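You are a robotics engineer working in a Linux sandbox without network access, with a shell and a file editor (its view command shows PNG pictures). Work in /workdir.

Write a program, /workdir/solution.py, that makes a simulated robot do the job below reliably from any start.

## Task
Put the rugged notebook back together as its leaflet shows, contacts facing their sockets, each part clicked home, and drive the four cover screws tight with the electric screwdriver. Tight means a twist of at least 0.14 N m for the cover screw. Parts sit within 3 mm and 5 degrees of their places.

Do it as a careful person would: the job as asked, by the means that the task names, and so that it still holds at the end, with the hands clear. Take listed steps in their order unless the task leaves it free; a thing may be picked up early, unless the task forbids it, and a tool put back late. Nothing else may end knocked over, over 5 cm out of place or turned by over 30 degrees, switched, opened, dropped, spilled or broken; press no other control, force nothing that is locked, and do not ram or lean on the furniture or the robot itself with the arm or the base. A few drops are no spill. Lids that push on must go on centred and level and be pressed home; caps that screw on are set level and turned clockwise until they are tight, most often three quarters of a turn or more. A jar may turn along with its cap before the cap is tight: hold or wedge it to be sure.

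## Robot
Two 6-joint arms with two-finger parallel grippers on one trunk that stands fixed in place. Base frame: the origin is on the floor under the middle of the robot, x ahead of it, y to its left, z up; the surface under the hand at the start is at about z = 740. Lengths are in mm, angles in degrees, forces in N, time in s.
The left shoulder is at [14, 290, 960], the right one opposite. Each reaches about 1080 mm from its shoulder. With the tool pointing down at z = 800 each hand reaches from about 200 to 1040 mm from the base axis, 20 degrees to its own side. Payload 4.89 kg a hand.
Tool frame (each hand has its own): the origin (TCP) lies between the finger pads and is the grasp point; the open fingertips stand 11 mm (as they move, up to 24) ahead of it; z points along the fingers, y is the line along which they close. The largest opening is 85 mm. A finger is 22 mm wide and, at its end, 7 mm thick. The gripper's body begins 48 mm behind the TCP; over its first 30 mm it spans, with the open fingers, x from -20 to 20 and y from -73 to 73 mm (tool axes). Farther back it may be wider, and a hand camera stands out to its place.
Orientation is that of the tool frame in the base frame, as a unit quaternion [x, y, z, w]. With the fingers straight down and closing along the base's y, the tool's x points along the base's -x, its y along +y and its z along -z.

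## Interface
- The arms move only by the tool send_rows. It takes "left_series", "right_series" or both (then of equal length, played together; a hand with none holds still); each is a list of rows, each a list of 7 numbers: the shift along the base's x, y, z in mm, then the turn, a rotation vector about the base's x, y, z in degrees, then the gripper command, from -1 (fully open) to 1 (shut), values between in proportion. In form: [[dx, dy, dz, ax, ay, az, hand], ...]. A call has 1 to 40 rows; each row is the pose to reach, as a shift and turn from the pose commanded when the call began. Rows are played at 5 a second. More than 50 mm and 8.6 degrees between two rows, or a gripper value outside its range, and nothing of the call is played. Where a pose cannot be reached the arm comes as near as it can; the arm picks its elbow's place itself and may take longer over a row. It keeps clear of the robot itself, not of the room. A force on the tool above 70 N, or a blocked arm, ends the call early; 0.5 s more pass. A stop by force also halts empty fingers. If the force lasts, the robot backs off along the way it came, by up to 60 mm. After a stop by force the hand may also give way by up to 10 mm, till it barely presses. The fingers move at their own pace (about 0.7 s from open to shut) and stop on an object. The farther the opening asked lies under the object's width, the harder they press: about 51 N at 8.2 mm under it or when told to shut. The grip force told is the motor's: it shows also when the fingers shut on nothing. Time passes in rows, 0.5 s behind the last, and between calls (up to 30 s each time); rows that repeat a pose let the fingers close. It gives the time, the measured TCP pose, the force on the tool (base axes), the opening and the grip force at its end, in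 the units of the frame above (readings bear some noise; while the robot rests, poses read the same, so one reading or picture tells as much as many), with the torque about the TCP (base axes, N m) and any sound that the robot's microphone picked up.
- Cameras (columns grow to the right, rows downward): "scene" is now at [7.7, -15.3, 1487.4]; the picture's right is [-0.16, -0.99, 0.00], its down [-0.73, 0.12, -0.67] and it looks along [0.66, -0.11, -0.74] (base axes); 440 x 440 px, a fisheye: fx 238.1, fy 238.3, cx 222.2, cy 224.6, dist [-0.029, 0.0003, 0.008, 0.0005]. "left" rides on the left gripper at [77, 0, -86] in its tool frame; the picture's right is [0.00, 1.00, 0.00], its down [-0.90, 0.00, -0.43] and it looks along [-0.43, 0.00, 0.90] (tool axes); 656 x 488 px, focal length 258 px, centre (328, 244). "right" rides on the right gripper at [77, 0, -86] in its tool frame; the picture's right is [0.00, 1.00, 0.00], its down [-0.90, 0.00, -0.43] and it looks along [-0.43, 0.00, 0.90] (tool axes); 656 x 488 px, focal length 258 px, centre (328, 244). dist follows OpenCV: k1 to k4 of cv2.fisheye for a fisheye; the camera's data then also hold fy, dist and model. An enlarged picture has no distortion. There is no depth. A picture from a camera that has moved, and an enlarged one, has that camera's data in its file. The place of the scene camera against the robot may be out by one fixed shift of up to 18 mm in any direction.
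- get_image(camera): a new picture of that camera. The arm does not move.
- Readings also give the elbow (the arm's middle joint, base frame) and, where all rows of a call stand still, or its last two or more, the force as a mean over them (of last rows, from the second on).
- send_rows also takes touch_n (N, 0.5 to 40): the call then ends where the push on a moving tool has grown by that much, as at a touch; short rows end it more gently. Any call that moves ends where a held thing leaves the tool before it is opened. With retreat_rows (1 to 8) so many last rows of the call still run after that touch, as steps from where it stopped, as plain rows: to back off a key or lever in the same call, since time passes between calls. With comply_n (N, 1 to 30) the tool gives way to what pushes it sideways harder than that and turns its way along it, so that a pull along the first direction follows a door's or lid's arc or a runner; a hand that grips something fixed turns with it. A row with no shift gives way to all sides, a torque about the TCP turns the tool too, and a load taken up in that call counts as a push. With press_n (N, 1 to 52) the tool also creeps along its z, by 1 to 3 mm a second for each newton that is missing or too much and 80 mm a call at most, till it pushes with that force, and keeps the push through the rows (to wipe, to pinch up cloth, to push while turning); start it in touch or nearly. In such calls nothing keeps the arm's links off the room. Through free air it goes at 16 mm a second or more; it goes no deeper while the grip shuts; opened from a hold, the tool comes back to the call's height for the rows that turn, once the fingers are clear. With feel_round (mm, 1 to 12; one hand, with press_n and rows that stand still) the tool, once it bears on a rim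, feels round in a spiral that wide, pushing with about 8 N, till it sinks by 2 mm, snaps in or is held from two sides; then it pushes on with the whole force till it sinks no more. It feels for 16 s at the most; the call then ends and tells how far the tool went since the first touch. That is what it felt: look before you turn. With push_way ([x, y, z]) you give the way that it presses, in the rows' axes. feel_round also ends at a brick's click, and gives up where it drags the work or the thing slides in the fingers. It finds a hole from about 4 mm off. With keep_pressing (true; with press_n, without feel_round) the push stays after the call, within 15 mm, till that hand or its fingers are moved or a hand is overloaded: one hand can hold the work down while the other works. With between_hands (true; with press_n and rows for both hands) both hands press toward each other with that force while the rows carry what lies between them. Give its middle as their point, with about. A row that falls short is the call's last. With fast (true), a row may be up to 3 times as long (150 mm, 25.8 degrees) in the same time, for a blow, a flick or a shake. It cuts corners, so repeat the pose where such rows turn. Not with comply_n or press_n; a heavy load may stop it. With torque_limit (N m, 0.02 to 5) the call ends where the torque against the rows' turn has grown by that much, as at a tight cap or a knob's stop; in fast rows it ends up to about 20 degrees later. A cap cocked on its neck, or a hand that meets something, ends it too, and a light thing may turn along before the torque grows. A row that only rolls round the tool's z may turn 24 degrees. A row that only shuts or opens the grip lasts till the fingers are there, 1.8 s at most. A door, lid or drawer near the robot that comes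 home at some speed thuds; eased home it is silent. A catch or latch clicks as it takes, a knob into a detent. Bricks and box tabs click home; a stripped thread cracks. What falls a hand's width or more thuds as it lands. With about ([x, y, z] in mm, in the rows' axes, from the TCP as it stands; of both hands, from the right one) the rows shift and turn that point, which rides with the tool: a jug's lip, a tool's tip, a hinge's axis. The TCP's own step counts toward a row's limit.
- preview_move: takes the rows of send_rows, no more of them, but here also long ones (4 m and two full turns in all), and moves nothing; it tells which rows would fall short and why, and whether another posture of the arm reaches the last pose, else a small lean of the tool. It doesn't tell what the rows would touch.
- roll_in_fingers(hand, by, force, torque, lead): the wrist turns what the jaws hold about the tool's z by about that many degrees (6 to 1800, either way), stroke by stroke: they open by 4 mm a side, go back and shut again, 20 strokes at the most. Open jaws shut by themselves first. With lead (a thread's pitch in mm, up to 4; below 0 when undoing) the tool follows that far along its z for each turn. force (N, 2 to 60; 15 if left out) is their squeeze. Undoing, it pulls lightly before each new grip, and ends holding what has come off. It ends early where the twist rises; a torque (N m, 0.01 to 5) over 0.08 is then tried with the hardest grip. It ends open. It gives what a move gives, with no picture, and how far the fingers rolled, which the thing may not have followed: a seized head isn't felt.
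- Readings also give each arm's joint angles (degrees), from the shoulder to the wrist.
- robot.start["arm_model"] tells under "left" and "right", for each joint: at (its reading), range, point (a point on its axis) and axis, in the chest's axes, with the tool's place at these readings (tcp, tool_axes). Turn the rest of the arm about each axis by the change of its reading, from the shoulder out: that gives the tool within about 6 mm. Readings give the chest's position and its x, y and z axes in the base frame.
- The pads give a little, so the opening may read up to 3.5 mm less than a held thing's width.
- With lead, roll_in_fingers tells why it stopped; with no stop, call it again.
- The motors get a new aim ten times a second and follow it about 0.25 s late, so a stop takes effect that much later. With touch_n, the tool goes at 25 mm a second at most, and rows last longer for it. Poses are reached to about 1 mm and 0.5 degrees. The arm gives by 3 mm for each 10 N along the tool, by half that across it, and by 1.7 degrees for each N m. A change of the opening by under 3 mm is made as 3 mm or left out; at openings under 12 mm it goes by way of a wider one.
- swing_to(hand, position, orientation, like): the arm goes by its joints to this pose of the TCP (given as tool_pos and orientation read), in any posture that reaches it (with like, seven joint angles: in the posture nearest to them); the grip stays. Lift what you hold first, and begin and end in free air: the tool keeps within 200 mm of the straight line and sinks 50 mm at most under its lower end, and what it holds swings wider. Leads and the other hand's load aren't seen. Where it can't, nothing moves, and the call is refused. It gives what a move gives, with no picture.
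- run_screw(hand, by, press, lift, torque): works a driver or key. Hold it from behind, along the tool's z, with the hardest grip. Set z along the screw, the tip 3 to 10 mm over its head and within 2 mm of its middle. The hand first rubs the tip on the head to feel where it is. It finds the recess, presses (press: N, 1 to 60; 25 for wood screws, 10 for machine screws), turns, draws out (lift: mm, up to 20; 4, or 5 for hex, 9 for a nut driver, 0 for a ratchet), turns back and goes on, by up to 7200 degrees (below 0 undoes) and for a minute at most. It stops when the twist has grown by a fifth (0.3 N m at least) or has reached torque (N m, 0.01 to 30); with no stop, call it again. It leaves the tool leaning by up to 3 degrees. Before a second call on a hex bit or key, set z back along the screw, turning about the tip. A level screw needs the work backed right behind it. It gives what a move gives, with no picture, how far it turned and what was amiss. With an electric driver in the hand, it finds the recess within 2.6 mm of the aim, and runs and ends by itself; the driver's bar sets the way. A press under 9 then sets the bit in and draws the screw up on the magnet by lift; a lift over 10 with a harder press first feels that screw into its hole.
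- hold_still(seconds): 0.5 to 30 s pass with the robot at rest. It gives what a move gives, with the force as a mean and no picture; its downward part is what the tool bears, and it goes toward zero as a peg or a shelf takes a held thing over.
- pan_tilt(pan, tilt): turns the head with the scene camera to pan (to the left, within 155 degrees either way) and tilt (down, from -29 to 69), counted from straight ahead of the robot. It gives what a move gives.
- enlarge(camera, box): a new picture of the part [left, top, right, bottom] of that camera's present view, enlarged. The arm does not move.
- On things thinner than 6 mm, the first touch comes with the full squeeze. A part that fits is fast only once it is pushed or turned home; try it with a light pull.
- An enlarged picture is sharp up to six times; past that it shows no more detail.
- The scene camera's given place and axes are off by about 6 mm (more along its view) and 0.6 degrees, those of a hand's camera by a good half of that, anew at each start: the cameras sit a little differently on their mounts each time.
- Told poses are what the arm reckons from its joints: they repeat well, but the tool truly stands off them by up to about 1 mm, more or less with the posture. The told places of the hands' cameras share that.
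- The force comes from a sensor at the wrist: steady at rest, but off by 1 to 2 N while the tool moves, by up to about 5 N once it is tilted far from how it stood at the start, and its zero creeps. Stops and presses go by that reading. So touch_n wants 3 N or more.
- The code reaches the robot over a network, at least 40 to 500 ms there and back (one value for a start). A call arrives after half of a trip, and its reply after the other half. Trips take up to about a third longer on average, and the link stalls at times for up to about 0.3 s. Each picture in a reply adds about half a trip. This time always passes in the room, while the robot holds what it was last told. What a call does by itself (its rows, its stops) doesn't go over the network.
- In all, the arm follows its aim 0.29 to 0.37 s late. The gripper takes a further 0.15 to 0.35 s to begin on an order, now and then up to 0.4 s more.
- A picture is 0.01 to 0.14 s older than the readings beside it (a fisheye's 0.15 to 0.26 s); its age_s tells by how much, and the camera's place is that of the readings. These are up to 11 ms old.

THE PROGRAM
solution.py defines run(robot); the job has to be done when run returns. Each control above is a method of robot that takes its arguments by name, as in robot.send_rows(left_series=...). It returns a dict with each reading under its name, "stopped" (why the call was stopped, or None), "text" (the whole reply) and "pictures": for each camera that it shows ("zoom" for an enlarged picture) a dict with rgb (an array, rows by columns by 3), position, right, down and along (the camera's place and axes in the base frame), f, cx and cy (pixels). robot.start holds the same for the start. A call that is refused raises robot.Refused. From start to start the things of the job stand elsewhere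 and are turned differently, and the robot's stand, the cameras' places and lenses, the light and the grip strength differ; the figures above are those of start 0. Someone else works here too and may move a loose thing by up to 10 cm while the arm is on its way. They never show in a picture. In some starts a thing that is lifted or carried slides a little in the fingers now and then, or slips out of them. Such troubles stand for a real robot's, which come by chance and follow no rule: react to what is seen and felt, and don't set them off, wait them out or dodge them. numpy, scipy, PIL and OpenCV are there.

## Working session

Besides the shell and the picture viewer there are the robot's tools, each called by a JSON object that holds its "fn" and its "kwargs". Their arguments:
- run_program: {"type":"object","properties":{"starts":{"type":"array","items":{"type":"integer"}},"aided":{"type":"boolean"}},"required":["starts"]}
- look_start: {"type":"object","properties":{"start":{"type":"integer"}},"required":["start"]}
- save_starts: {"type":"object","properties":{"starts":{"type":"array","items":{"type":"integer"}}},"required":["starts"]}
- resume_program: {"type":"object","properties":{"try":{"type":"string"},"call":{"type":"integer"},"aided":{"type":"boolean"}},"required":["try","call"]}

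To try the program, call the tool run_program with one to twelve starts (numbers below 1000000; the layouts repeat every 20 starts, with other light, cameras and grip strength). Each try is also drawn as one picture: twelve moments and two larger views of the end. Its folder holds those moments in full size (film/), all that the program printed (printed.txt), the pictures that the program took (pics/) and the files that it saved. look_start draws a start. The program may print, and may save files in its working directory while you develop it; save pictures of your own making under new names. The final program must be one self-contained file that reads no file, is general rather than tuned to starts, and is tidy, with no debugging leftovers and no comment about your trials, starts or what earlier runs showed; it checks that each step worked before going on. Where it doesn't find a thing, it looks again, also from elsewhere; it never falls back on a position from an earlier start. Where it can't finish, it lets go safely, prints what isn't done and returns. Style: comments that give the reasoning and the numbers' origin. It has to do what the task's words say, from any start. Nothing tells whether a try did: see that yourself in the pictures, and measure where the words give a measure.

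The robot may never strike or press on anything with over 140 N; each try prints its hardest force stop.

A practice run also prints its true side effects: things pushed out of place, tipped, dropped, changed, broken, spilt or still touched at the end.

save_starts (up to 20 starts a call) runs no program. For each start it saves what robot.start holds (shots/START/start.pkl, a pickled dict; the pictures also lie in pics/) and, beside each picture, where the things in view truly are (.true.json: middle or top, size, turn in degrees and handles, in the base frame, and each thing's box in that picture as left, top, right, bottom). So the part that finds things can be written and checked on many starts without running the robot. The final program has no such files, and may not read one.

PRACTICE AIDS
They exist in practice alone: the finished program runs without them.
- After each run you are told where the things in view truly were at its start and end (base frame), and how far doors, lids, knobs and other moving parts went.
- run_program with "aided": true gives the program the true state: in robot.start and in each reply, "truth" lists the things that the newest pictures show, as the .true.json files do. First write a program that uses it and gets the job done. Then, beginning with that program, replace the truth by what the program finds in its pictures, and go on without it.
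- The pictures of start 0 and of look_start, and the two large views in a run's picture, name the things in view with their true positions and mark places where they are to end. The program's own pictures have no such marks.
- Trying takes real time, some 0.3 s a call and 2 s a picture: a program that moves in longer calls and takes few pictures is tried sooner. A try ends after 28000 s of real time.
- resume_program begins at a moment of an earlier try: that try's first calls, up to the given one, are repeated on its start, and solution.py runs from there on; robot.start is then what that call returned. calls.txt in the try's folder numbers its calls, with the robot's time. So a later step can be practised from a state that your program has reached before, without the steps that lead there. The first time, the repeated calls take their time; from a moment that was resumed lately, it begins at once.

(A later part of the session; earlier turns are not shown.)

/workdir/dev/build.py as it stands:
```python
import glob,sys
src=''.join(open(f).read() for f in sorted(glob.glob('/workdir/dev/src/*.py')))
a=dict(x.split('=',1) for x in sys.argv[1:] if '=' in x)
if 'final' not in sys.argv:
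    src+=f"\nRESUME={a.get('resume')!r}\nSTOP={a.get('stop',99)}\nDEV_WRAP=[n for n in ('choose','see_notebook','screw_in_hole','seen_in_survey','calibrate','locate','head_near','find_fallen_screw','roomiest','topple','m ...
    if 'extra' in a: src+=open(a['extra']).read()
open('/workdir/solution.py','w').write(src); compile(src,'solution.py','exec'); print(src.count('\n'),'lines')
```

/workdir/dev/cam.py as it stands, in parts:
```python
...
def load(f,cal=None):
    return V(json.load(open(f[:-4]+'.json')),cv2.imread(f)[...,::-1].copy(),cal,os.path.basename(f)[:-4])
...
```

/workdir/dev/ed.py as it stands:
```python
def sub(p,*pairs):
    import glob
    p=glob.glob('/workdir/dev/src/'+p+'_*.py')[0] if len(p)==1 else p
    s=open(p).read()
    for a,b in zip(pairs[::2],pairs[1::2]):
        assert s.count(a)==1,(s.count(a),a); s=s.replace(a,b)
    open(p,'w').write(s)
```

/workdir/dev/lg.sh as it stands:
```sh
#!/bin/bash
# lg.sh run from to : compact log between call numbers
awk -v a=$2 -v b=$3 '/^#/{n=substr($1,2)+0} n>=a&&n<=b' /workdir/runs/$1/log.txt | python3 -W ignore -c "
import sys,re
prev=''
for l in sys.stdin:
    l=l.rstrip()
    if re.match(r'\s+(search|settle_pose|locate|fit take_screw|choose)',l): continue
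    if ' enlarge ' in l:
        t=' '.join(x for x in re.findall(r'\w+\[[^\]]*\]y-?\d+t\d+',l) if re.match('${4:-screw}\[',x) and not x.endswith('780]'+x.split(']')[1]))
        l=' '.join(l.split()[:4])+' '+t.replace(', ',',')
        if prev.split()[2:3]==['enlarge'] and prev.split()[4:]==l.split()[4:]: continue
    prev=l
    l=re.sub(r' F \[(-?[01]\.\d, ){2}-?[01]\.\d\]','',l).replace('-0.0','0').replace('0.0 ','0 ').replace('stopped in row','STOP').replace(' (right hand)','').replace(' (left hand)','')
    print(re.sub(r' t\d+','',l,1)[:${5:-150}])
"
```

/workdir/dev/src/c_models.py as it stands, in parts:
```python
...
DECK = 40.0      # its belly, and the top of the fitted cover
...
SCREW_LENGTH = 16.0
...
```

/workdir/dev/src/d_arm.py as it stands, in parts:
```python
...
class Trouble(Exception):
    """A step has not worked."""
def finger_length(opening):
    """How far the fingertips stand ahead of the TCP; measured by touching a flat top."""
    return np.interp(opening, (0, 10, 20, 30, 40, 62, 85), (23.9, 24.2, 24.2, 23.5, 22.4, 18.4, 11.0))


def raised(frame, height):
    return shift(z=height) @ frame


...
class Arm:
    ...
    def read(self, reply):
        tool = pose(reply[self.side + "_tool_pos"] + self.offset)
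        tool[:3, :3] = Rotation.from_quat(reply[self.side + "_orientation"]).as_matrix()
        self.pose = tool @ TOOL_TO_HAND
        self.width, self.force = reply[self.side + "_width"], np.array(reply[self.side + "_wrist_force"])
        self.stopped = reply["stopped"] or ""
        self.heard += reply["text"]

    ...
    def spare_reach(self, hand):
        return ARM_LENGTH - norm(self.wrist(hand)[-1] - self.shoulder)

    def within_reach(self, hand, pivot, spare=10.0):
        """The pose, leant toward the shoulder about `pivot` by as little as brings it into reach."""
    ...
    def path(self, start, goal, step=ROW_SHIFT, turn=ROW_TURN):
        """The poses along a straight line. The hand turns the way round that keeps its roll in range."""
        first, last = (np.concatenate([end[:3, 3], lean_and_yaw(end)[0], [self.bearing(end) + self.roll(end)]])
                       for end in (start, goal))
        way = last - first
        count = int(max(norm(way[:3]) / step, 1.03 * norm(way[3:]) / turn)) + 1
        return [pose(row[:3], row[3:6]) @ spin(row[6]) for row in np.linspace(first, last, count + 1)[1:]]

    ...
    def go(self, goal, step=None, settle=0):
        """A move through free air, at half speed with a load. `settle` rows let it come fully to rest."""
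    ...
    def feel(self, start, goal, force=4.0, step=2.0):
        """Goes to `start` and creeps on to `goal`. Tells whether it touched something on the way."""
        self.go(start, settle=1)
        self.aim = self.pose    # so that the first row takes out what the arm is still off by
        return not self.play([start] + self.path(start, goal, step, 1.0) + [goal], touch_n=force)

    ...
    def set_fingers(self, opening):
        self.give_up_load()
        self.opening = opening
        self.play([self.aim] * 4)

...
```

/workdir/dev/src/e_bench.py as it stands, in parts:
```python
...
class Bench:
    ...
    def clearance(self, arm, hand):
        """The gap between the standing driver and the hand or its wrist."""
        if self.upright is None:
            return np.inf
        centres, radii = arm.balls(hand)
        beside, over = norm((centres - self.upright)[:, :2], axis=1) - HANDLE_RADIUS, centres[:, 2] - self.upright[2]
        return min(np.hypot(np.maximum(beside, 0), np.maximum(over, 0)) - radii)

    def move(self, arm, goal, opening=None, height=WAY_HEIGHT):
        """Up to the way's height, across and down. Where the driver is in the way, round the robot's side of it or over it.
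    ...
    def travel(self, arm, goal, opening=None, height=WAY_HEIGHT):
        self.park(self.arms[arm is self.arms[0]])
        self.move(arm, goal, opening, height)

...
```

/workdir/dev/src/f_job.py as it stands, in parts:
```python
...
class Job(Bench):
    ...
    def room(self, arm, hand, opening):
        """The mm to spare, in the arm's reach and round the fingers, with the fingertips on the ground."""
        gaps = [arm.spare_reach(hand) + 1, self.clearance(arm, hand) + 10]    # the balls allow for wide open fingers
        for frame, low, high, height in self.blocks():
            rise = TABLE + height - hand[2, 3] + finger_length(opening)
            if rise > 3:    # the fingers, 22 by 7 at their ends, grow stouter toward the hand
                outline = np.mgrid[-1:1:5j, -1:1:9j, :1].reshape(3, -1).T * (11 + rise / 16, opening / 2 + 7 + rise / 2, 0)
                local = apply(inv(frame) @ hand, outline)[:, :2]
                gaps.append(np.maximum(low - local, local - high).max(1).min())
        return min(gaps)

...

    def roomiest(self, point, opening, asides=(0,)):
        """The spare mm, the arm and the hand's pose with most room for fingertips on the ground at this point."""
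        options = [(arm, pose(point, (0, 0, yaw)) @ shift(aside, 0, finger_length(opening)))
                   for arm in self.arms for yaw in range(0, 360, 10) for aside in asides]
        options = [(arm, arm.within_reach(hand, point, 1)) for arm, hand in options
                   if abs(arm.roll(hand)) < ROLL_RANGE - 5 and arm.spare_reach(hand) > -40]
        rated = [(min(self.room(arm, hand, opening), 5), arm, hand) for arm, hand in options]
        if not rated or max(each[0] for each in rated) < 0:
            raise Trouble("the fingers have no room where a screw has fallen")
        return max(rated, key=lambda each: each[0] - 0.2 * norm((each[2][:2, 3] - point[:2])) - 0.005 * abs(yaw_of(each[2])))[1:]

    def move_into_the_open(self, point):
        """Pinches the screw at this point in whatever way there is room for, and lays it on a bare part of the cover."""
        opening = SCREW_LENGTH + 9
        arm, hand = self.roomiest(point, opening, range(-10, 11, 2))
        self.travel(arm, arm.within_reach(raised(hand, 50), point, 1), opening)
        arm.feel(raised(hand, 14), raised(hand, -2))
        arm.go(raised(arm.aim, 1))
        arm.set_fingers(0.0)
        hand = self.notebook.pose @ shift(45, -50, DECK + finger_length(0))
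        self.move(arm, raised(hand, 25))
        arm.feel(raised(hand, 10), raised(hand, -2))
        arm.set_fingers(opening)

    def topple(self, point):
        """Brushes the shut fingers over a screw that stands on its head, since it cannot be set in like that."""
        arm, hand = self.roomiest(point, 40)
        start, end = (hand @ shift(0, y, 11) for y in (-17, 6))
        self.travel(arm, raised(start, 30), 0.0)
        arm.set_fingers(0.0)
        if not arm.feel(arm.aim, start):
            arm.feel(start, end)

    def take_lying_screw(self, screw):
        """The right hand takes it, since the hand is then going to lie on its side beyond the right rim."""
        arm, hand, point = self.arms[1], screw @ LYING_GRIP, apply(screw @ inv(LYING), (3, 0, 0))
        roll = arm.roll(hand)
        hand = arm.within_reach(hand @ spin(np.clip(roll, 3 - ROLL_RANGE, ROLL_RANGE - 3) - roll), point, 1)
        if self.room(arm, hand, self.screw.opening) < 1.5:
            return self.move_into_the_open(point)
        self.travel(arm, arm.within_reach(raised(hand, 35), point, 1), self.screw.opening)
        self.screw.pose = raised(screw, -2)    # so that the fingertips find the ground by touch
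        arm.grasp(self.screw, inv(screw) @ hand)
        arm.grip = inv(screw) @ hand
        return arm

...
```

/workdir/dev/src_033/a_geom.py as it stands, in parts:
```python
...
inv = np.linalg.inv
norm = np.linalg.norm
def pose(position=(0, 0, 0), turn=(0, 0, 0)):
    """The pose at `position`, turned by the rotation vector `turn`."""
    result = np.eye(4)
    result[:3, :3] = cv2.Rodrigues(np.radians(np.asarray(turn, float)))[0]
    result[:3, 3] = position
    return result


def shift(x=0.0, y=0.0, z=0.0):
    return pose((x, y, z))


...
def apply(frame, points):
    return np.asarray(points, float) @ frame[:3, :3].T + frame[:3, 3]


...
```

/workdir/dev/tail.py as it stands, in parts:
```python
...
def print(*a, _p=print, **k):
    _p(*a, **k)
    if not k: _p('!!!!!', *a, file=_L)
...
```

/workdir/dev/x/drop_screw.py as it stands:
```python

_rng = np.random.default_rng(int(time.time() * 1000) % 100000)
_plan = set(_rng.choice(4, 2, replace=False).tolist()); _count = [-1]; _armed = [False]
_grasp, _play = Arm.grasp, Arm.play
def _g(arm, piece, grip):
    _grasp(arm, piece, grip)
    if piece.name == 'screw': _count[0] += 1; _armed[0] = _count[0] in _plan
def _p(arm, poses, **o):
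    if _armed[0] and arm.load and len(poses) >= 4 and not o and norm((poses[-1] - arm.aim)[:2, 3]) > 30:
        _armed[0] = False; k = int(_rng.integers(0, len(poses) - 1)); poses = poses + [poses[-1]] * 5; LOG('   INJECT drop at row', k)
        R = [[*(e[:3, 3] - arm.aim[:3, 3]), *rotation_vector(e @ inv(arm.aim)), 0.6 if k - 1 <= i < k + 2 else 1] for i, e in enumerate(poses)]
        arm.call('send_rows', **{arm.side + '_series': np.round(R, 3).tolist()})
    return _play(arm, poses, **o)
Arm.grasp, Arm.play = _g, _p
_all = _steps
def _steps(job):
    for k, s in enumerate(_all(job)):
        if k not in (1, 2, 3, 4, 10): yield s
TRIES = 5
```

{"fn": "run_program", "kwargs": {"starts": [5,1,2,9,13,14,16,17], "aided": true}}

```text
start 5: the program ran to its end; ended at 391 s after 232 calls; force stops 0; side effects: none; picture: runs/038_start5/film.png
truly, at the start (base frame, mm): short memory module middle [799.0, 294.0, 756.0], turned -104.0 degrees; tabbed hard disk middle [806.0, 483.0, 749.0], turned -121.0 degrees; flat battery pack middle [525.0, 382.0, 748.0], turned -99.0 degrees; modular optical drive middle [653.0, 370.0, 771.0], turned -177.0 degrees; vented base cover middle [564.0, -231.0, 747.0], turned 177.0 degrees; cover screw middle [896.0, -105.0, 752.0], turned -90.0 degrees; cover screw middle [896.0, -135.0, 752.0], turned -90.0 degrees; foam block middle [653.0, 372.0, 749.0], turned -87.0 degrees; foam rib middle [799.0, 294.0, 747.0], turned -104.0 degrees; rugged notebook middle [640.0, 80.0, 765.0], turned -90.0 degrees; electric cross screwdriver middle [836.0, 46.0, 899.0], turned -82.0 degrees; way bar (green end pushed in: it drives in; red: o middle [831.0, 45.0, 848.0], slid to 5.0 (shut -5.0, open 5.0); leaflet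 middle [982.0, 358.0, 873.0], turned -92.0 degrees; heat sink middle [730.0, 605.0, 760.0], turned -90.0 degrees; cooler fan middle [590.0, 605.0, 748.0], turned -90.0 degrees; electric cross screwdriver shaft middle [836.0, 46.0, 795.0], turned to 0.0 degrees (shut 0.0, open 360.0)
truly, at the end (base frame, mm): short memory module middle [799.0, 294.0, 756.0], turned -104.0 degrees; tabbed hard disk middle [806.0, 483.0, 749.0], turned -121.0 degrees; flat battery pack middle [525.0, 382.0, 748.0], turned -99.0 degrees; modular optical drive middle [653.0, 370.0, 771.0], turned -177.0 degrees; vented base cover middle [640.0, 14.0, 784.0], turned -90.0 degrees; cover screw middle [738.0, -69.0, 780.0], turned -135.0 degrees; cover screw middle [542.0, 97.0, 780.0], turned -90.0 degrees; cover screw middle [543.0, -70.0, 780.0], turned -178.0 degrees; stick holder middle [520.0, 660.0, 747.0], turned -90.0 degrees; cooler fan middle [590.0, 605.0, 748.0], turned -90.0 degrees; thumb nut middle [600.0, 700.0, 755.0], turned -90.0 degrees; processor middle [530.0, 760.0, 755.0], turned -90.0 degrees; processor rest middle [530.0, 760.0, 746.0], turned -90.0 degrees; heat sink middle [730.0, 605.0, 760.0], turned -90.0 degrees; long memory module middle [730.0, 696.0, 765.0], turned -90.0 degrees; yellow power lead middle [740.0, -505.0, 743.0]
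truly, parts that move: way bar (green end pushed in: it drives in; red: o slides from -5 (shut) to 5 (open) mm: 5 at the start, 5 to 5 on the way, 5 at the end; electric cross screwdriver shaft turns from 0 (shut) to 360 (open) degrees: 0 at the start, 0 to 0 on the way, 0 at the end
Trouble in setting screw 1 in its hole: the screw slipped out of the fingers.
Trouble in setting screw 3 in its hole: the screw slipped out of the fingers.
The notebook is back together.

start 1: the program ran to its end; ended at 398 s after 241 calls; force stops 0; side effects: none; picture: runs/038_start1/film.png
truly, at the start (base frame, mm): short memory module middle [793.0, 285.0, 756.0], turned -75.0 degrees; tabbed hard disk middle [745.0, 421.0, 749.0], turned -95.0 degrees; flat battery pack middle [489.0, 392.0, 748.0], turned -83.0 degrees; modular optical drive middle [618.0, 421.0, 771.0], turned -179.0 degrees; vented base cover middle [536.0, -219.0, 747.0], turned -91.0 degrees; cover screw middle [681.0, -201.0, 752.0], turned -90.0 degrees; cover screw middle [681.0, -231.0, 752.0], turned -90.0 degrees; cover screw middle [681.0, -261.0, 752.0], turned -90.0 degrees; cover screw middle [682.0, -291.0, 752.0], turned -90.0 degrees; electric cross screwdriver middle [790.0, 90.0, 899.0], turned -79.0 degrees; blue screw stand middle [681.0, -246.0, 745.0], turned -90.0 degrees; rugged notebook middle [590.0, 80.0, 765.0], turned -90.0 degrees; electric cross screwdriver shaft middle [791.0, 90.0, 795.0], turned to 0.0 degrees (shut 0.0, open 360.0); yellow power lead middle [690.0, -505.0, 743.0]; foam rib middle [793.0, 285.0, 747.0], turned -75.0 degrees; yellow power plug middle [795.0, -445.0, 745.0], turned -90.0 degrees
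truly, at the end (base frame, mm): short memory module middle [793.0, 285.0, 756.0], turned -75.0 degrees; tabbed hard disk middle [745.0, 421.0, 749.0], turned -95.0 degrees; flat battery pack middle [489.0, 392.0, 748.0], turned -83.0 degrees; modular optical drive middle [618.0, 421.0, 771.0], turned -179.0 degrees; vented base cover middle [590.0, 15.0, 784.0], turned -90.0 degrees; cover screw middle [688.0, 98.0, 780.0], turned -93.0 degrees; cover screw middle [688.0, -68.0, 780.0], turned -145.0 degrees; cover screw middle [492.0, -68.0, 780.0], turned 61.0 degrees; boot stick middle [470.0, 660.0, 767.0], turned -90.0 degrees; stick holder middle [470.0, 660.0, 747.0], turned -90.0 degrees; cooler fan middle [540.0, 605.0, 748.0], turned -90.0 degrees; processor middle [480.0, 760.0, 755.0], turned -90.0 degrees; processor rest middle [480.0, 760.0, 746.0], turned -90.0 degrees; heat sink middle [680.0, 605.0, 760.0], turned -90.0 degrees; long memory module middle [680.0, 696.0, 765.0], turned -90.0 degrees; yellow power lead middle [690.0, -505.0, 743.0]
truly, parts that move: electric cross screwdriver shaft turns from 0 (shut) to 360 (open) degrees: 0 at the start, 0 to 0 on the way, 0 at the end; way bar (green end pushed in: it drives in; red: o slides from -5 (shut) to 5 (open) mm: 5 at the start, 5 to 5 on the way, 5 at the end
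Trouble in setting screw 2 in its hole: the screw slipped out of the fingers.
Trouble in setting screw 2 in its hole: the screw slipped out of the fingers.
The notebook is back together.

start 2: the program ran to its end; ended at 363 s after 212 calls; force stops 0; side effects: none; picture: runs/038_start2/film.png
truly, at the start (base frame, mm): short memory module middle [864.0, 134.0, 756.0], turned -80.0 degrees; tabbed hard disk middle [851.0, 291.0, 749.0], turned -9.0 degrees; flat battery pack middle [588.0, 168.0, 748.0], turned -86.0 degrees; modular optical drive middle [705.0, 182.0, 771.0], turned 180.0 degrees; vented base cover middle [664.0, -412.0, 747.0], turned -91.0 degrees; cover screw middle [812.0, -357.0, 752.0], turned -88.0 degrees; cover screw middle [813.0, -387.0, 752.0], turned -88.0 degrees; foam block middle [705.0, 185.0, 749.0], turned -90.0 degrees; rugged notebook middle [690.0, -120.0, 765.0], turned -90.0 degrees; cooler fan middle [640.0, 405.0, 748.0], turned -90.0 degrees; boot stick middle [570.0, 460.0, 767.0], turned -90.0 degrees; foam rib middle [864.0, 134.0, 747.0], turned -80.0 degrees; blue screw stand middle [814.0, -402.0, 745.0], turned -88.0 degrees; stick holder middle [570.0, 460.0, 747.0], turned -90.0 degrees; electric cross screwdriver middle [874.0, -126.0, 899.0], turned -88.0 degrees; heat sink middle [780.0, 405.0, 760.0], turned -90.0 degrees
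truly, at the end (base frame, mm): short memory module middle [864.0, 134.0, 756.0], turned -80.0 degrees; tabbed hard disk middle [851.0, 291.0, 749.0], turned -9.0 degrees; flat battery pack middle [588.0, 168.0, 748.0], turned -86.0 degrees; modular optical drive middle [705.0, 182.0, 771.0], turned 180.0 degrees; vented base cover middle [690.0, -186.0, 784.0], turned -90.0 degrees; cover screw middle [787.0, -269.0, 780.0], turned -84.0 degrees; cover screw middle [592.0, -102.0, 780.0], turned -87.0 degrees; cover screw middle [591.0, -268.0, 780.0], turned -158.0 degrees; boot stick middle [570.0, 460.0, 767.0], turned -90.0 degrees; processor middle [580.0, 560.0, 755.0], turned -90.0 degrees; processor rest middle [580.0, 560.0, 746.0], turned -90.0 degrees; stick holder middle [570.0, 460.0, 747.0], turned -90.0 degrees; thumb nut middle [650.0, 555.0, 755.0], turned -90.0 degrees; thumb nut middle [650.0, 500.0, 755.0], turned -90.0 degrees; cooler fan middle [640.0, 405.0, 748.0], turned -90.0 degrees; long memory module middle [780.0, 548.0, 765.0], turned -90.0 degrees
truly, parts that move: way bar (green end pushed in: it drives in; red: o slides from -5 (shut) to 5 (open) mm: 5 at the start, 5 to 5 on the way, 5 at the end; electric cross screwdriver shaft turns from 0 (shut) to 360 (open) degrees: 0 at the start, 0 to 0 on the way, 0 at the end
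Trouble in setting screw 1 in its hole: the screw slipped out of the fingers.
Trouble in setting screw 3 in its hole: the screw slipped out of the fingers.
Trouble in setting screw 3 in its hole: the fingers did not close on the screw.
The notebook is back together.

start 9: the program ran to its end; ended at 346 s after 190 calls; force stops 0; side effects: none; picture: runs/038_start9/film.png
truly, at the start (base frame, mm): short memory module middle [638.0, 264.0, 756.0], turned -84.0 degrees; tabbed hard disk middle [655.0, 392.0, 749.0], turned 158.0 degrees; flat battery pack middle [355.0, 248.0, 748.0], turned 77.0 degrees; modular optical drive middle [507.0, 296.0, 771.0], turned 179.0 degrees; vented base cover middle [461.0, -319.0, 747.0], turned -80.0 degrees; cover screw middle [656.0, -263.0, 752.0], turned -72.0 degrees; cover screw middle [665.0, -291.0, 752.0], turned -72.0 degrees; cover screw middle [674.0, -320.0, 752.0], turned -72.0 degrees; cover screw middle [683.0, -348.0, 752.0], turned -72.0 degrees; electric cross screwdriver middle [681.0, -140.0, 899.0], turned -60.0 degrees; way bar (green end pushed in: it drives in; red: o middle [677.0, -142.0, 848.0], slid to 5.0 (shut -5.0, open 5.0); blue screw stand middle [669.0, -305.0, 745.0], turned -72.0 degrees; electric cross screwdriver shaft middle [681.0, -139.0, 795.0], turned to 0.0 degrees (shut 0.0, open 360.0); tool block middle [682.0, -139.0, 775.0], turned -60.0 degrees; rugged notebook middle [490.0, -20.0, 765.0], turned -90.0 degrees; foam rib middle [638.0, 264.0, 747.0], turned -84.0 degrees
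truly, at the end (base frame, mm): short memory module middle [638.0, 264.0, 756.0], turned -84.0 degrees; tabbed hard disk middle [655.0, 392.0, 749.0], turned 158.0 degrees; flat battery pack middle [355.0, 248.0, 748.0], turned 77.0 degrees; modular optical drive middle [507.0, 296.0, 771.0], turned 179.0 degrees; vented base cover middle [490.0, -85.0, 784.0], turned -90.0 degrees; cover screw middle [588.0, -168.0, 780.0], turned 154.0 degrees; cover screw middle [391.0, -168.0, 780.0], turned -147.0 degrees; cover screw middle [588.0, -2.0, 780.0], turned -73.0 degrees; cover screw middle [392.0, -2.0, 780.0], turned -71.0 degrees; boot stick middle [370.0, 560.0, 767.0], turned -90.0 degrees; thumb nut middle [450.0, 600.0, 755.0], turned -90.0 degrees; cooler fan middle [440.0, 505.0, 748.0], turned -90.0 degrees; stick holder middle [370.0, 560.0, 747.0], turned -90.0 degrees; processor middle [380.0, 660.0, 755.0], turned -90.0 degrees; long memory module middle [580.0, 596.0, 765.0], turned -90.0 degrees; processor rest middle [380.0, 660.0, 746.0], turned -90.0 degrees
truly, parts that move: way bar (green end pushed in: it drives in; red: o slides from -5 (shut) to 5 (open) mm: 5 at the start, 5 to 5 on the way, 5 at the end; electric cross screwdriver shaft turns from 0 (shut) to 360 (open) degrees: 0 at the start, 0 to 0 on the way, 0 at the end
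Trouble in setting screw 2 in its hole: the screw slipped out of the fingers.
Trouble in setting screw 2 in its hole: the screw slipped out of the fingers.
The notebook is back together.

start 13: the program ran to its end; ended at 266 s after 176 calls; force stops 0; side effects: none; picture: runs/038_start13/film.png
truly, at the start (base frame, mm): short memory module middle [792.0, 99.0, 756.0], turned -70.0 degrees; tabbed hard disk middle [784.0, 276.0, 749.0], turned 74.0 degrees; flat battery pack middle [478.0, 222.0, 748.0], turned -79.0 degrees; modular optical drive middle [618.0, 229.0, 771.0], turned -180.0 degrees; vented base cover middle [542.0, -389.0, 747.0], turned -86.0 degrees; cover screw middle [747.0, -327.0, 752.0], turned -87.0 degrees; cover screw middle [749.0, -357.0, 752.0], turned -87.0 degrees; cover screw middle [750.0, -387.0, 752.0], turned -87.0 degrees; cover screw middle [752.0, -417.0, 752.0], turned -87.0 degrees; electric cross screwdriver middle [799.0, -165.0, 899.0], turned -72.0 degrees; blue screw stand middle [749.0, -372.0, 745.0], turned -87.0 degrees; way bar (green end pushed in: it drives in; red: o middle [794.0, -167.0, 848.0], slid to 5.0 (shut -5.0, open 5.0); rugged notebook middle [590.0, -70.0, 765.0], turned -90.0 degrees; electric cross screwdriver shaft middle [800.0, -165.0, 795.0], turned to 0.0 degrees (shut 0.0, open 360.0); tool block middle [800.0, -165.0, 775.0], turned -72.0 degrees; foam rib middle [792.0, 99.0, 747.0], turned -70.0 degrees
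truly, at the end (base frame, mm): short memory module middle [792.0, 99.0, 756.0], turned -70.0 degrees; tabbed hard disk middle [784.0, 276.0, 749.0], turned 74.0 degrees; flat battery pack middle [478.0, 222.0, 748.0], turned -79.0 degrees; modular optical drive middle [618.0, 229.0, 771.0], turned -180.0 degrees; vented base cover middle [590.0, -135.0, 784.0], turned -90.0 degrees; cover screw middle [492.0, -52.0, 780.0], turned -87.0 degrees; cover screw middle [688.0, -52.0, 780.0], turned -87.0 degrees; cover screw middle [725.0, -320.0, 743.0], turned -122.0 degrees; cover screw middle [728.0, -347.0, 748.0], turned -76.0 degrees; boot stick middle [470.0, 510.0, 767.0], turned -90.0 degrees; processor middle [480.0, 610.0, 755.0], turned -90.0 degrees; stick holder middle [470.0, 510.0, 747.0], turned -90.0 degrees; processor rest middle [480.0, 610.0, 746.0], turned -90.0 degrees; thumb nut middle [550.0, 550.0, 755.0], turned -90.0 degrees; cooler fan middle [540.0, 455.0, 748.0], turned -90.0 degrees; long memory module middle [680.0, 572.0, 765.0], turned -90.0 degrees
truly, parts that move: way bar (green end pushed in: it drives in; red: o slides from -5 (shut) to 5 (open) mm: 5 at the start, 5 to 5 on the way, 5 at the end; electric cross screwdriver shaft turns from 0 (shut) to 360 (open) degrees: 0 at the start, 0 to 0 on the way, 0 at the end
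Trouble in setting screw 3 in its hole: the screw slipped out of the fingers.
Trouble in setting screw 3 in its hole: the screw slipped out of the fingers.
Trouble in setting screw 3 in its hole: the fingers have no room where a screw has fallen.
Trouble in setting screw 3 in its hole: the fingers have no room where a screw has fallen.
Trouble in setting screw 3 in its hole: the fingers have no room where a screw has fallen.
Not done: setting screw 3 in its hole; setting screw 4 in its hole.

start 14: the program ran to its end; ended at 380 s after 213 calls; force stops 0; side effects: none; picture: runs/038_start14/film.png
truly, at the start (base frame, mm): short memory module middle [770.0, 257.0, 756.0], turned -69.0 degrees; tabbed hard disk middle [780.0, 415.0, 749.0], turned 148.0 degrees; flat battery pack middle [488.0, 333.0, 748.0], turned 85.0 degrees; modular optical drive middle [605.0, 382.0, 771.0], turned 180.0 degrees; vented base cover middle [556.0, -225.0, 747.0], turned -93.0 degrees; cover screw middle [768.0, -150.0, 752.0], turned -59.0 degrees; cover screw middle [783.0, -175.0, 752.0], turned -59.0 degrees; cover screw middle [798.0, -201.0, 752.0], turned -59.0 degrees; cover screw middle [814.0, -227.0, 752.0], turned -59.0 degrees; electric cross screwdriver middle [773.0, -14.0, 899.0], turned -83.0 degrees; rugged notebook middle [590.0, 80.0, 765.0], turned -90.0 degrees; way bar (green end pushed in: it drives in; red: o middle [769.0, -15.0, 848.0], slid to 5.0 (shut -5.0, open 5.0); foam rib middle [770.0, 257.0, 747.0], turned -69.0 degrees; foam block middle [605.0, 385.0, 749.0], turned -90.0 degrees; electric cross screwdriver shaft middle [774.0, -14.0, 795.0], turned to 0.0 degrees (shut 0.0, open 360.0); tool block middle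 [774.0, -14.0, 775.0], turned -83.0 degrees
truly, at the end (base frame, mm): short memory module middle [770.0, 257.0, 756.0], turned -69.0 degrees; tabbed hard disk middle [780.0, 415.0, 749.0], turned 148.0 degrees; flat battery pack middle [488.0, 333.0, 748.0], turned 85.0 degrees; modular optical drive middle [605.0, 382.0, 771.0], turned 180.0 degrees; vented base cover middle [589.0, 14.0, 784.0], turned -90.0 degrees; cover screw middle [492.0, 98.0, 780.0], turned -59.0 degrees; cover screw middle [688.0, 97.0, 780.0], turned -59.0 degrees; cover screw middle [491.0, -69.0, 780.0], turned 0.0 degrees; cover screw middle [687.0, -69.0, 780.0], turned -49.0 degrees; stick holder middle [470.0, 660.0, 747.0], turned -90.0 degrees; cooler fan middle [540.0, 605.0, 748.0], turned -90.0 degrees; thumb nut middle [550.0, 700.0, 755.0], turned -90.0 degrees; processor middle [480.0, 760.0, 755.0], turned -90.0 degrees; processor rest middle [480.0, 760.0, 746.0], turned -90.0 degrees; heat sink middle [680.0, 605.0, 760.0], turned -90.0 degrees; long memory module middle [680.0, 696.0, 765.0], turned -90.0 degrees
truly, parts that move: way bar (green end pushed in: it drives in; red: o slides from -5 (shut) to 5 (open) mm: 5 at the start, 5 to 5 on the way, 5 at the end; electric cross screwdriver shaft turns from 0 (shut) to 360 (open) degrees: 0 at the start, 0 to 0 on the way, 0 at the end
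Trouble in setting screw 2 in its hole: the screw slipped out of the fingers.
Trouble in setting screw 3 in its hole: the screw slipped out of the fingers.
The notebook is back together.

start 16: the program ran to its end; ended at 457 s after 239 calls; force stops 0; side effects: none; picture: runs/038_start16/film.png
truly, at the start (base frame, mm): short memory module middle [820.0, 288.0, 756.0], turned -84.0 degrees; tabbed hard disk middle [803.0, 445.0, 749.0], turned 39.0 degrees; flat battery pack middle [517.0, 369.0, 748.0], turned 76.0 degrees; modular optical drive middle [652.0, 347.0, 771.0], turned 172.0 degrees; vented base cover middle [611.0, -254.0, 747.0], turned -105.0 degrees; cover screw middle [813.0, -139.0, 752.0], turned -81.0 degrees; cover screw middle [818.0, -169.0, 752.0], turned -81.0 degrees; cover screw middle [823.0, -198.0, 752.0], turned -81.0 degrees; cover screw middle [827.0, -228.0, 752.0], turned -81.0 degrees; foam block middle [652.0, 350.0, 749.0], turned -98.0 degrees; rugged notebook middle [640.0, 80.0, 765.0], turned -90.0 degrees; foam rib middle [820.0, 288.0, 747.0], turned -84.0 degrees; electric cross screwdriver middle [852.0, -20.0, 899.0], turned -71.0 degrees; blue screw stand middle [820.0, -183.0, 745.0], turned -81.0 degrees; way bar (green end pushed in: it drives in; red: o middle [847.0, -22.0, 848.0], slid to 5.0 (shut -5.0, open 5.0); leaflet middle [996.0, 342.0, 873.0], turned -96.0 degrees
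truly, at the end (base frame, mm): short memory module middle [820.0, 288.0, 756.0], turned -84.0 degrees; tabbed hard disk middle [803.0, 445.0, 749.0], turned 39.0 degrees; flat battery pack middle [517.0, 369.0, 748.0], turned 76.0 degrees; modular optical drive middle [652.0, 347.0, 771.0], turned 172.0 degrees; vented base cover middle [640.0, 15.0, 784.0], turned -90.0 degrees; cover screw middle [542.0, 98.0, 780.0], turned -80.0 degrees; cover screw middle [738.0, 98.0, 780.0], turned -79.0 degrees; cover screw middle [792.0, -199.0, 748.0], turned -67.0 degrees; cover screw middle [694.0, -73.0, 783.0], turned -89.0 degrees; boot stick middle [520.0, 660.0, 767.0], turned -90.0 degrees; stick holder middle [520.0, 660.0, 747.0], turned -90.0 degrees; cooler fan middle [590.0, 605.0, 748.0], turned -90.0 degrees; thumb nut middle [600.0, 700.0, 755.0], turned -90.0 degrees; processor middle [530.0, 760.0, 755.0], turned -90.0 degrees; processor rest middle [530.0, 760.0, 746.0], turned -90.0 degrees; thumb nut middle [600.0, 755.0, 755.0], turned -90.0 degrees
truly, parts that move: way bar (green end pushed in: it drives in; red: o slides from -5 (shut) to 5 (open) mm: 5 at the start, 5 to 5 on the way, 5 at the end; electric cross screwdriver shaft turns from 0 (shut) to 360 (open) degrees: 0 at the start, 0 to 0 on the way, 0 at the end
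Trouble in setting screw 1 in its hole: the screw slipped out of the fingers.
Trouble in setting screw 2 in its hole: the screw slipped out of the fingers.
Trouble in setting screw 3 in its hole: the arm does not get where it is sent.
Trouble in setting screw 3 in its hole: the arm does not get where it is sent.
Trouble in setting screw 3 in its hole: the arm does not get where it is sent.
Trouble in setting screw 3 in its hole: the arm does not get where it is sent.
Trouble in setting screw 3 in its hole: the arm does not get where it is sent.
Not done: setting screw 3 in its hole; setting screw 4 in its hole.

start 17: the program ran to its end; ended at 266 s after 182 calls; force stops 0; side effects: none; picture: runs/038_start17/film.png
truly, at the start (base frame, mm): short memory module middle [773.0, 136.0, 756.0], turned -102.0 degrees; tabbed hard disk middle [762.0, 331.0, 749.0], turned -95.0 degrees; flat battery pack middle [460.0, 241.0, 748.0], turned -97.0 degrees; modular optical drive middle [616.0, 222.0, 771.0], turned 178.0 degrees; vented base cover middle [541.0, -387.0, 747.0], turned -88.0 degrees; cover screw middle [695.0, -283.0, 752.0], turned -77.0 degrees; cover screw middle [702.0, -312.0, 752.0], turned -77.0 degrees; cover screw middle [709.0, -341.0, 752.0], turned -77.0 degrees; cover screw middle [715.0, -371.0, 752.0], turned -77.0 degrees; rugged notebook middle [590.0, -70.0, 765.0], turned -90.0 degrees; foam rib middle [773.0, 136.0, 747.0], turned -102.0 degrees; blue screw stand middle [705.0, -327.0, 745.0], turned -77.0 degrees; electric cross screwdriver middle [798.0, -174.0, 899.0], turned -79.0 degrees; way bar (green end pushed in: it drives in; red: o middle [794.0, -175.0, 848.0], slid to 5.0 (shut -5.0,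 open 5.0); electric cross screwdriver shaft middle [799.0, -174.0, 795.0], turned to 0.0 degrees (shut 0.0, open 360.0); leaflet middle [963.0, 191.0, 873.0], turned -91.0 degrees
truly, at the end (base frame, mm): short memory module middle [773.0, 136.0, 756.0], turned -102.0 degrees; tabbed hard disk middle [762.0, 331.0, 749.0], turned -95.0 degrees; flat battery pack middle [460.0, 241.0, 748.0], turned -97.0 degrees; modular optical drive middle [616.0, 222.0, 771.0], turned 178.0 degrees; vented base cover middle [590.0, -135.0, 784.0], turned -90.0 degrees; cover screw middle [683.0, -247.0, 743.0], turned -62.0 degrees; cover screw middle [688.0, -52.0, 780.0], turned -76.0 degrees; cover screw middle [692.0, -187.0, 788.0], turned 120.0 degrees; cover screw middle [492.0, -52.0, 780.0], turned -75.0 degrees; boot stick middle [470.0, 510.0, 767.0], turned -90.0 degrees; processor middle [480.0, 610.0, 755.0], turned -90.0 degrees; stick holder middle [470.0, 510.0, 747.0], turned -90.0 degrees; processor rest middle [480.0, 610.0, 746.0], turned -90.0 degrees; cooler fan middle [540.0, 455.0, 748.0], turned -90.0 degrees; long memory module middle [680.0, 546.0, 765.0], turned -90.0 degrees; long memory module middle [680.0, 572.0, 765.0], turned -90.0 degrees
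truly, parts that move: way bar (green end pushed in: it drives in; red: o slides from -5 (shut) to 5 (open) mm: 5 at the start, 5 to 5 on the way, 5 at the end; electric cross screwdriver shaft turns from 0 (shut) to 360 (open) degrees: 0 at the start, 0 to 0 on the way, 0 at the end
Trouble in setting screw 2 in its hole: the screw slipped out of the fingers.
Trouble in setting screw 3 in its hole: the screw slipped out of the fingers.
Trouble in setting screw 3 in its hole: the fingers have no room where a screw has fallen.
Trouble in setting screw 3 in its hole: the fingers have no room where a screw has fallen.
Trouble in setting screw 3 in its hole: the fingers have no room where a screw has fallen.
Trouble in setting screw 3 in its hole: the fingers have no room where a screw has fallen.
Not done: setting screw 3 in its hole; setting screw 4 in its hole.
```

```bash
cd /workdir; grep -n "!!!!!" -B1 runs/038_start16/log.txt | grep -o "#[0-9]*" | tr '\n' ' '; dev/lg.sh 038_start16 138 156 screw 330; grep -n "!!!!!" -B1 runs/038_start2/log.txt | grep -o "#[0-9]*" | tr '\n' ' '
```

```text
#76 #109 #152 #173 #194 #215 #237 #239 #138 enlarge right screw[792,-199,748]y-67t0 screw[694,-73,783]y-89t76
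#139 r r8  [654.2 -84.2 1102.3 -0.3 0.3 -0.2] w 85.2
#140 enlarge right screw[792,-199,748]y-67t0 screw[694,-73,783]y-89t76
#144 r r8  [825.6 -197.7 831.3 -0.2 0.5 -0.2] w 85.2
#145 r r2  [825.6 -197.5 823.0 -0.3 0.3 -0.2] w 85.2
#146 enlarge right screw[792,-199,748]y-67t0 screw[694,-73,783]y-89t76
    head_near -> Fit(792.8 -198.6 756.0 0 0 0 s0.64 v1.00) 0.0s
    find_fallen_screw -> [795.5 -198.7 756.0 0 0 0.0] 0.9s
    roomiest -> (left,[793.1 -196.7 762.2 -5.3 -6.3 10.0]) 0.1s
#147 r r1  [825.2 -197.9 830.8 -0.3 0.3 -0.2] w 85.2
#148 r r14  [430 -559.5 1049.0 -0.3 0.2 -0.2] w 85.2
#149 l r19  [792.0 -211.6 830.6 -7.6 -8.9 10.0] w 0.0
#150 l r2  [792.0 -210.7 822.8 -7.2 -8.6 10.0] w 0  ['left hand out of reach, approached as far as the arm can: row 1 (row 1: joint 3 at its end (1 is at the shoulder); short by 18.0 mm and 3.0 degrees)']
#151 l r2  [790.9 -210.8 820.5 -6.9 -8.2 10.1] w 0  ['left hand out of reach, approached as far as the arm can: row 1 (row 1: joint 3 at its end (1 is at the shoulder); short by 16.0 mm and 3.0 degrees)']
#152 l r2  [791.0 -209.9 817.0 -6.8 -8.1 10.0] w 0  ['left hand out of reach, approached as far as the arm can: row 1 (row 1: joint 3 at its end (1 is at the shoulder); short by 13.0 mm and 2.0 degrees)']
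!!!!! Trouble in setting screw 3 in its hole: the arm does not get where it is sent.
#153 l r1  [790.5 -209.6 832.2 -7.3 -8.7 10.0] w 0.0
#154 l r9  [616.3 14.8 1029.4 0 -0.1 -0.2] w 85.2
#155 enlarge left screw[792,-199,748]y-67t0 screw[694,-73,783]y-89t76
===== 4 setting screw 3 in its hole call 156
#77 #133 #156 #212 
```

```bash
cd /workdir; cat > /tmp/e.py <<'E'
import sys; sys.path.insert(0,'/workdir/dev')
from ed import sub
s=open('/workdir/dev/src/f_job.py').read()
a=s.index('    def roomiest'); b=s.index('    def take_lying_screw')
new='''    def roomiest(self, point, opening, asides=(0,)):
        """The nearer arm, and the pose of its hand that has most room with the fingertips at this point."""
        arm = min(self.arms, key=lambda arm: norm(point - arm.shoulder))
        hands = [arm.within_reach(pose(point, (0, 0, yaw)) @ shift(aside, 0, finger_length(opening)), point, 3)
                 for yaw in sorted(range(-150, 151, 10), key=abs) for aside in asides]
        return arm, max(hands, key=lambda hand: min(self.room(arm, hand, opening), 5) - norm(hand[:2, 3] - point[:2]) // 5)

    def move_into_the_open(self, point):
        """Pinches the screw at this point in whatever way there is room for, and lays it on a bare part of the cover."""
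        opening = SCREW_LENGTH + 9
        arm, hand = self.roomiest(point, opening, (0, -4, 4, -7, 7, -10, 10))
        if self.room(arm, hand, opening) < 0:
            raise Trouble("the fingers have no room where a screw has fallen")
        self.travel(arm, arm.within_reach(raised(hand, 50), point, 1), opening)
        arm.feel(raised(hand, 14), raised(hand, -2))
        arm.go(raised(arm.aim, 1))
        arm.set_fingers(0.0)
        hand = self.notebook.pose @ shift(45, -50, DECK + finger_length(0))
        self.move(arm, raised(hand, 25))
        arm.feel(raised(hand, 10), raised(hand, -2))
        arm.set_fingers(opening)

    def topple(self, point):
        """Brushes the shut fingers over a screw that stands on its head, since it cannot be set in like that."""
        stroke = 17    # to either side; it starts with the fingers 5 mm clear of the head
        arm, hand = self.roomiest(point + (0, 0, 8), 2 * stroke)
        if self.room(arm, hand, 2 * stroke) < 0:
            return self.move_into_the_open(point)
        start, end = (arm.within_reach(hand @ shift(0, y, 4), point, 1) for y in (-stroke, 6))
        self.travel(arm, arm.within_reach(raised(start, 30), point, 1), 0.0)
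        arm.set_fingers(0.0)
        if not arm.feel(arm.aim, start):
            arm.feel(start, end)

'''
s=s[:a]+new+s[b:]
open('/workdir/dev/src/f_job.py','w').write(s)
sub('f','''        """The mm to spare, in the arm's reach and round the fingers, with the fingertips on the ground."""
        gaps = [arm.spare_reach(hand) + 1, self.clearance(arm, hand) + 10]    # the balls allow for wide open fingers
''','''        """The gap between the hand, down at a fallen screw, and whatever stands higher than its fingertips."""
        gaps = [self.clearance(arm, hand) + 10]    # the balls allow for wide open fingers
''')
E
python3 /tmp/e.py; python3 dev/build.py extra=dev/x/drop_screw.py; cat > /tmp/t4.py <<'E'
exec(open('/workdir/dev/rv.py').read())
ims=[]
for d in sorted(glob.glob('/workdir/runs/034_start*/driver.pkl')):
    out=pickle.load(open(d,'rb')); N=out[0]['N']
    for o in out[:2]:
        for t in o['truth']:
            if ('screwdriver' in t['name'] or 'way bar' in t['name'] or 'block' in t['name'] and 'tool' in t['name']) and o['tag']=='tiles':
                print(d.split('/')[-2],t['name'][-12:],np.round(apply(inv(N),t.get('centre',t.get('middle')))),{k:v for k,v in t.items() if k not in('name','centre','box')})
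    if len(out)>1: ims.append(cv2.resize(np.uint8(out[1]['pic']['rgb']),(492,366),interpolation=cv2.INTER_AREA))
while len(ims)%4: ims.append(ims[0]*0)
cv2.imwrite('/tmp/a.png',np.vstack([np.hstack(ims[i:i+4]) for i in range(0,len(ims),4)])[...,::-1])
E
cd dev; python3 /tmp/t4.py | cut -c1-260
```

```text
1564 linesTraceback (most recent call last):
  File "/tmp/t4.py", line 11, in <module>
    cv2.imwrite('/tmp/a.png',np.vstack([np.hstack(ims[i:i+4]) for i in range(0,len(ims),4)])[...,::-1])
                             ~~~~~~~~~^^^^^^^^^^^^^^^^^^^^^^^^^^^^^^^^^^^^^^^^^^^^^^^^^^^^^^
    return _nx.concatenate(arrs, 0, dtype=dtype, casting=casting)
           ~~~~~~~~~~~~~~~^^^^^^^^^^^^^^^^^^^^^^^^^^^^^^^^^^^^^^^
ValueError: need at least one array to concatenate
```

View /tmp/a.png

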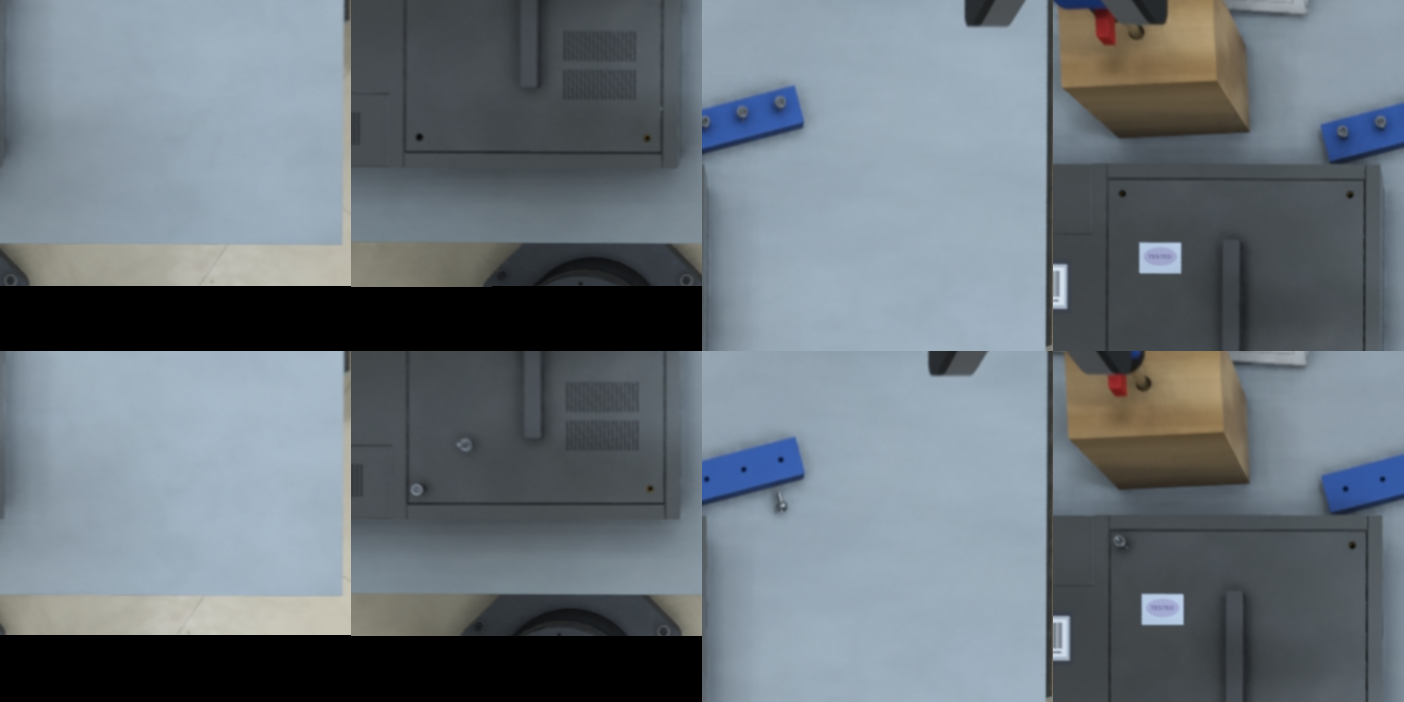

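```bash
cd /workdir; ls runs/034_start0 runs/034_start5; tail -n 7 runs/034_start5/log.txt | cut -c1-250; grep -h "screwdriver'" runs/034_start*/log.txt | cut -c1-300; find runs -name "driver.pkl" | head
```

```text
runs/034_start0:
calls.txt
driver.pkl
drops.pkl
film
film.png
log.txt
pics
printed.txt
solution.py
state0.pkl
state37.pkl
state60.pkl

runs/034_start5:
calls.txt
driver.pkl
drops.pkl
film
film.png
log.txt
pics
printed.txt
solution.py
state0.pkl
state36.pkl
state46.pkl
state74.pkl
#177 t261 enlarge scene [203, 130, 322, 249]
#178 t261 enlarge scene [61, 135, 174, 248]
#179 t261 enlarge scene [271, 135, 384, 248]
#180 t261 get_image scene None
[]
!!!!! The notebook is back together.
END t 260.7 cpu 13.972715936
runs/034_start2/driver.pkl
runs/034_start5/driver.pkl
runs/034_start0/driver.pkl
runs/034_start16/driver.pkl
runs/034_start7/driver.pkl
runs/034_start4/driver.pkl
```

```bash
cd /workdir; python3 dev/build.py
```

```text
1545 lines
```

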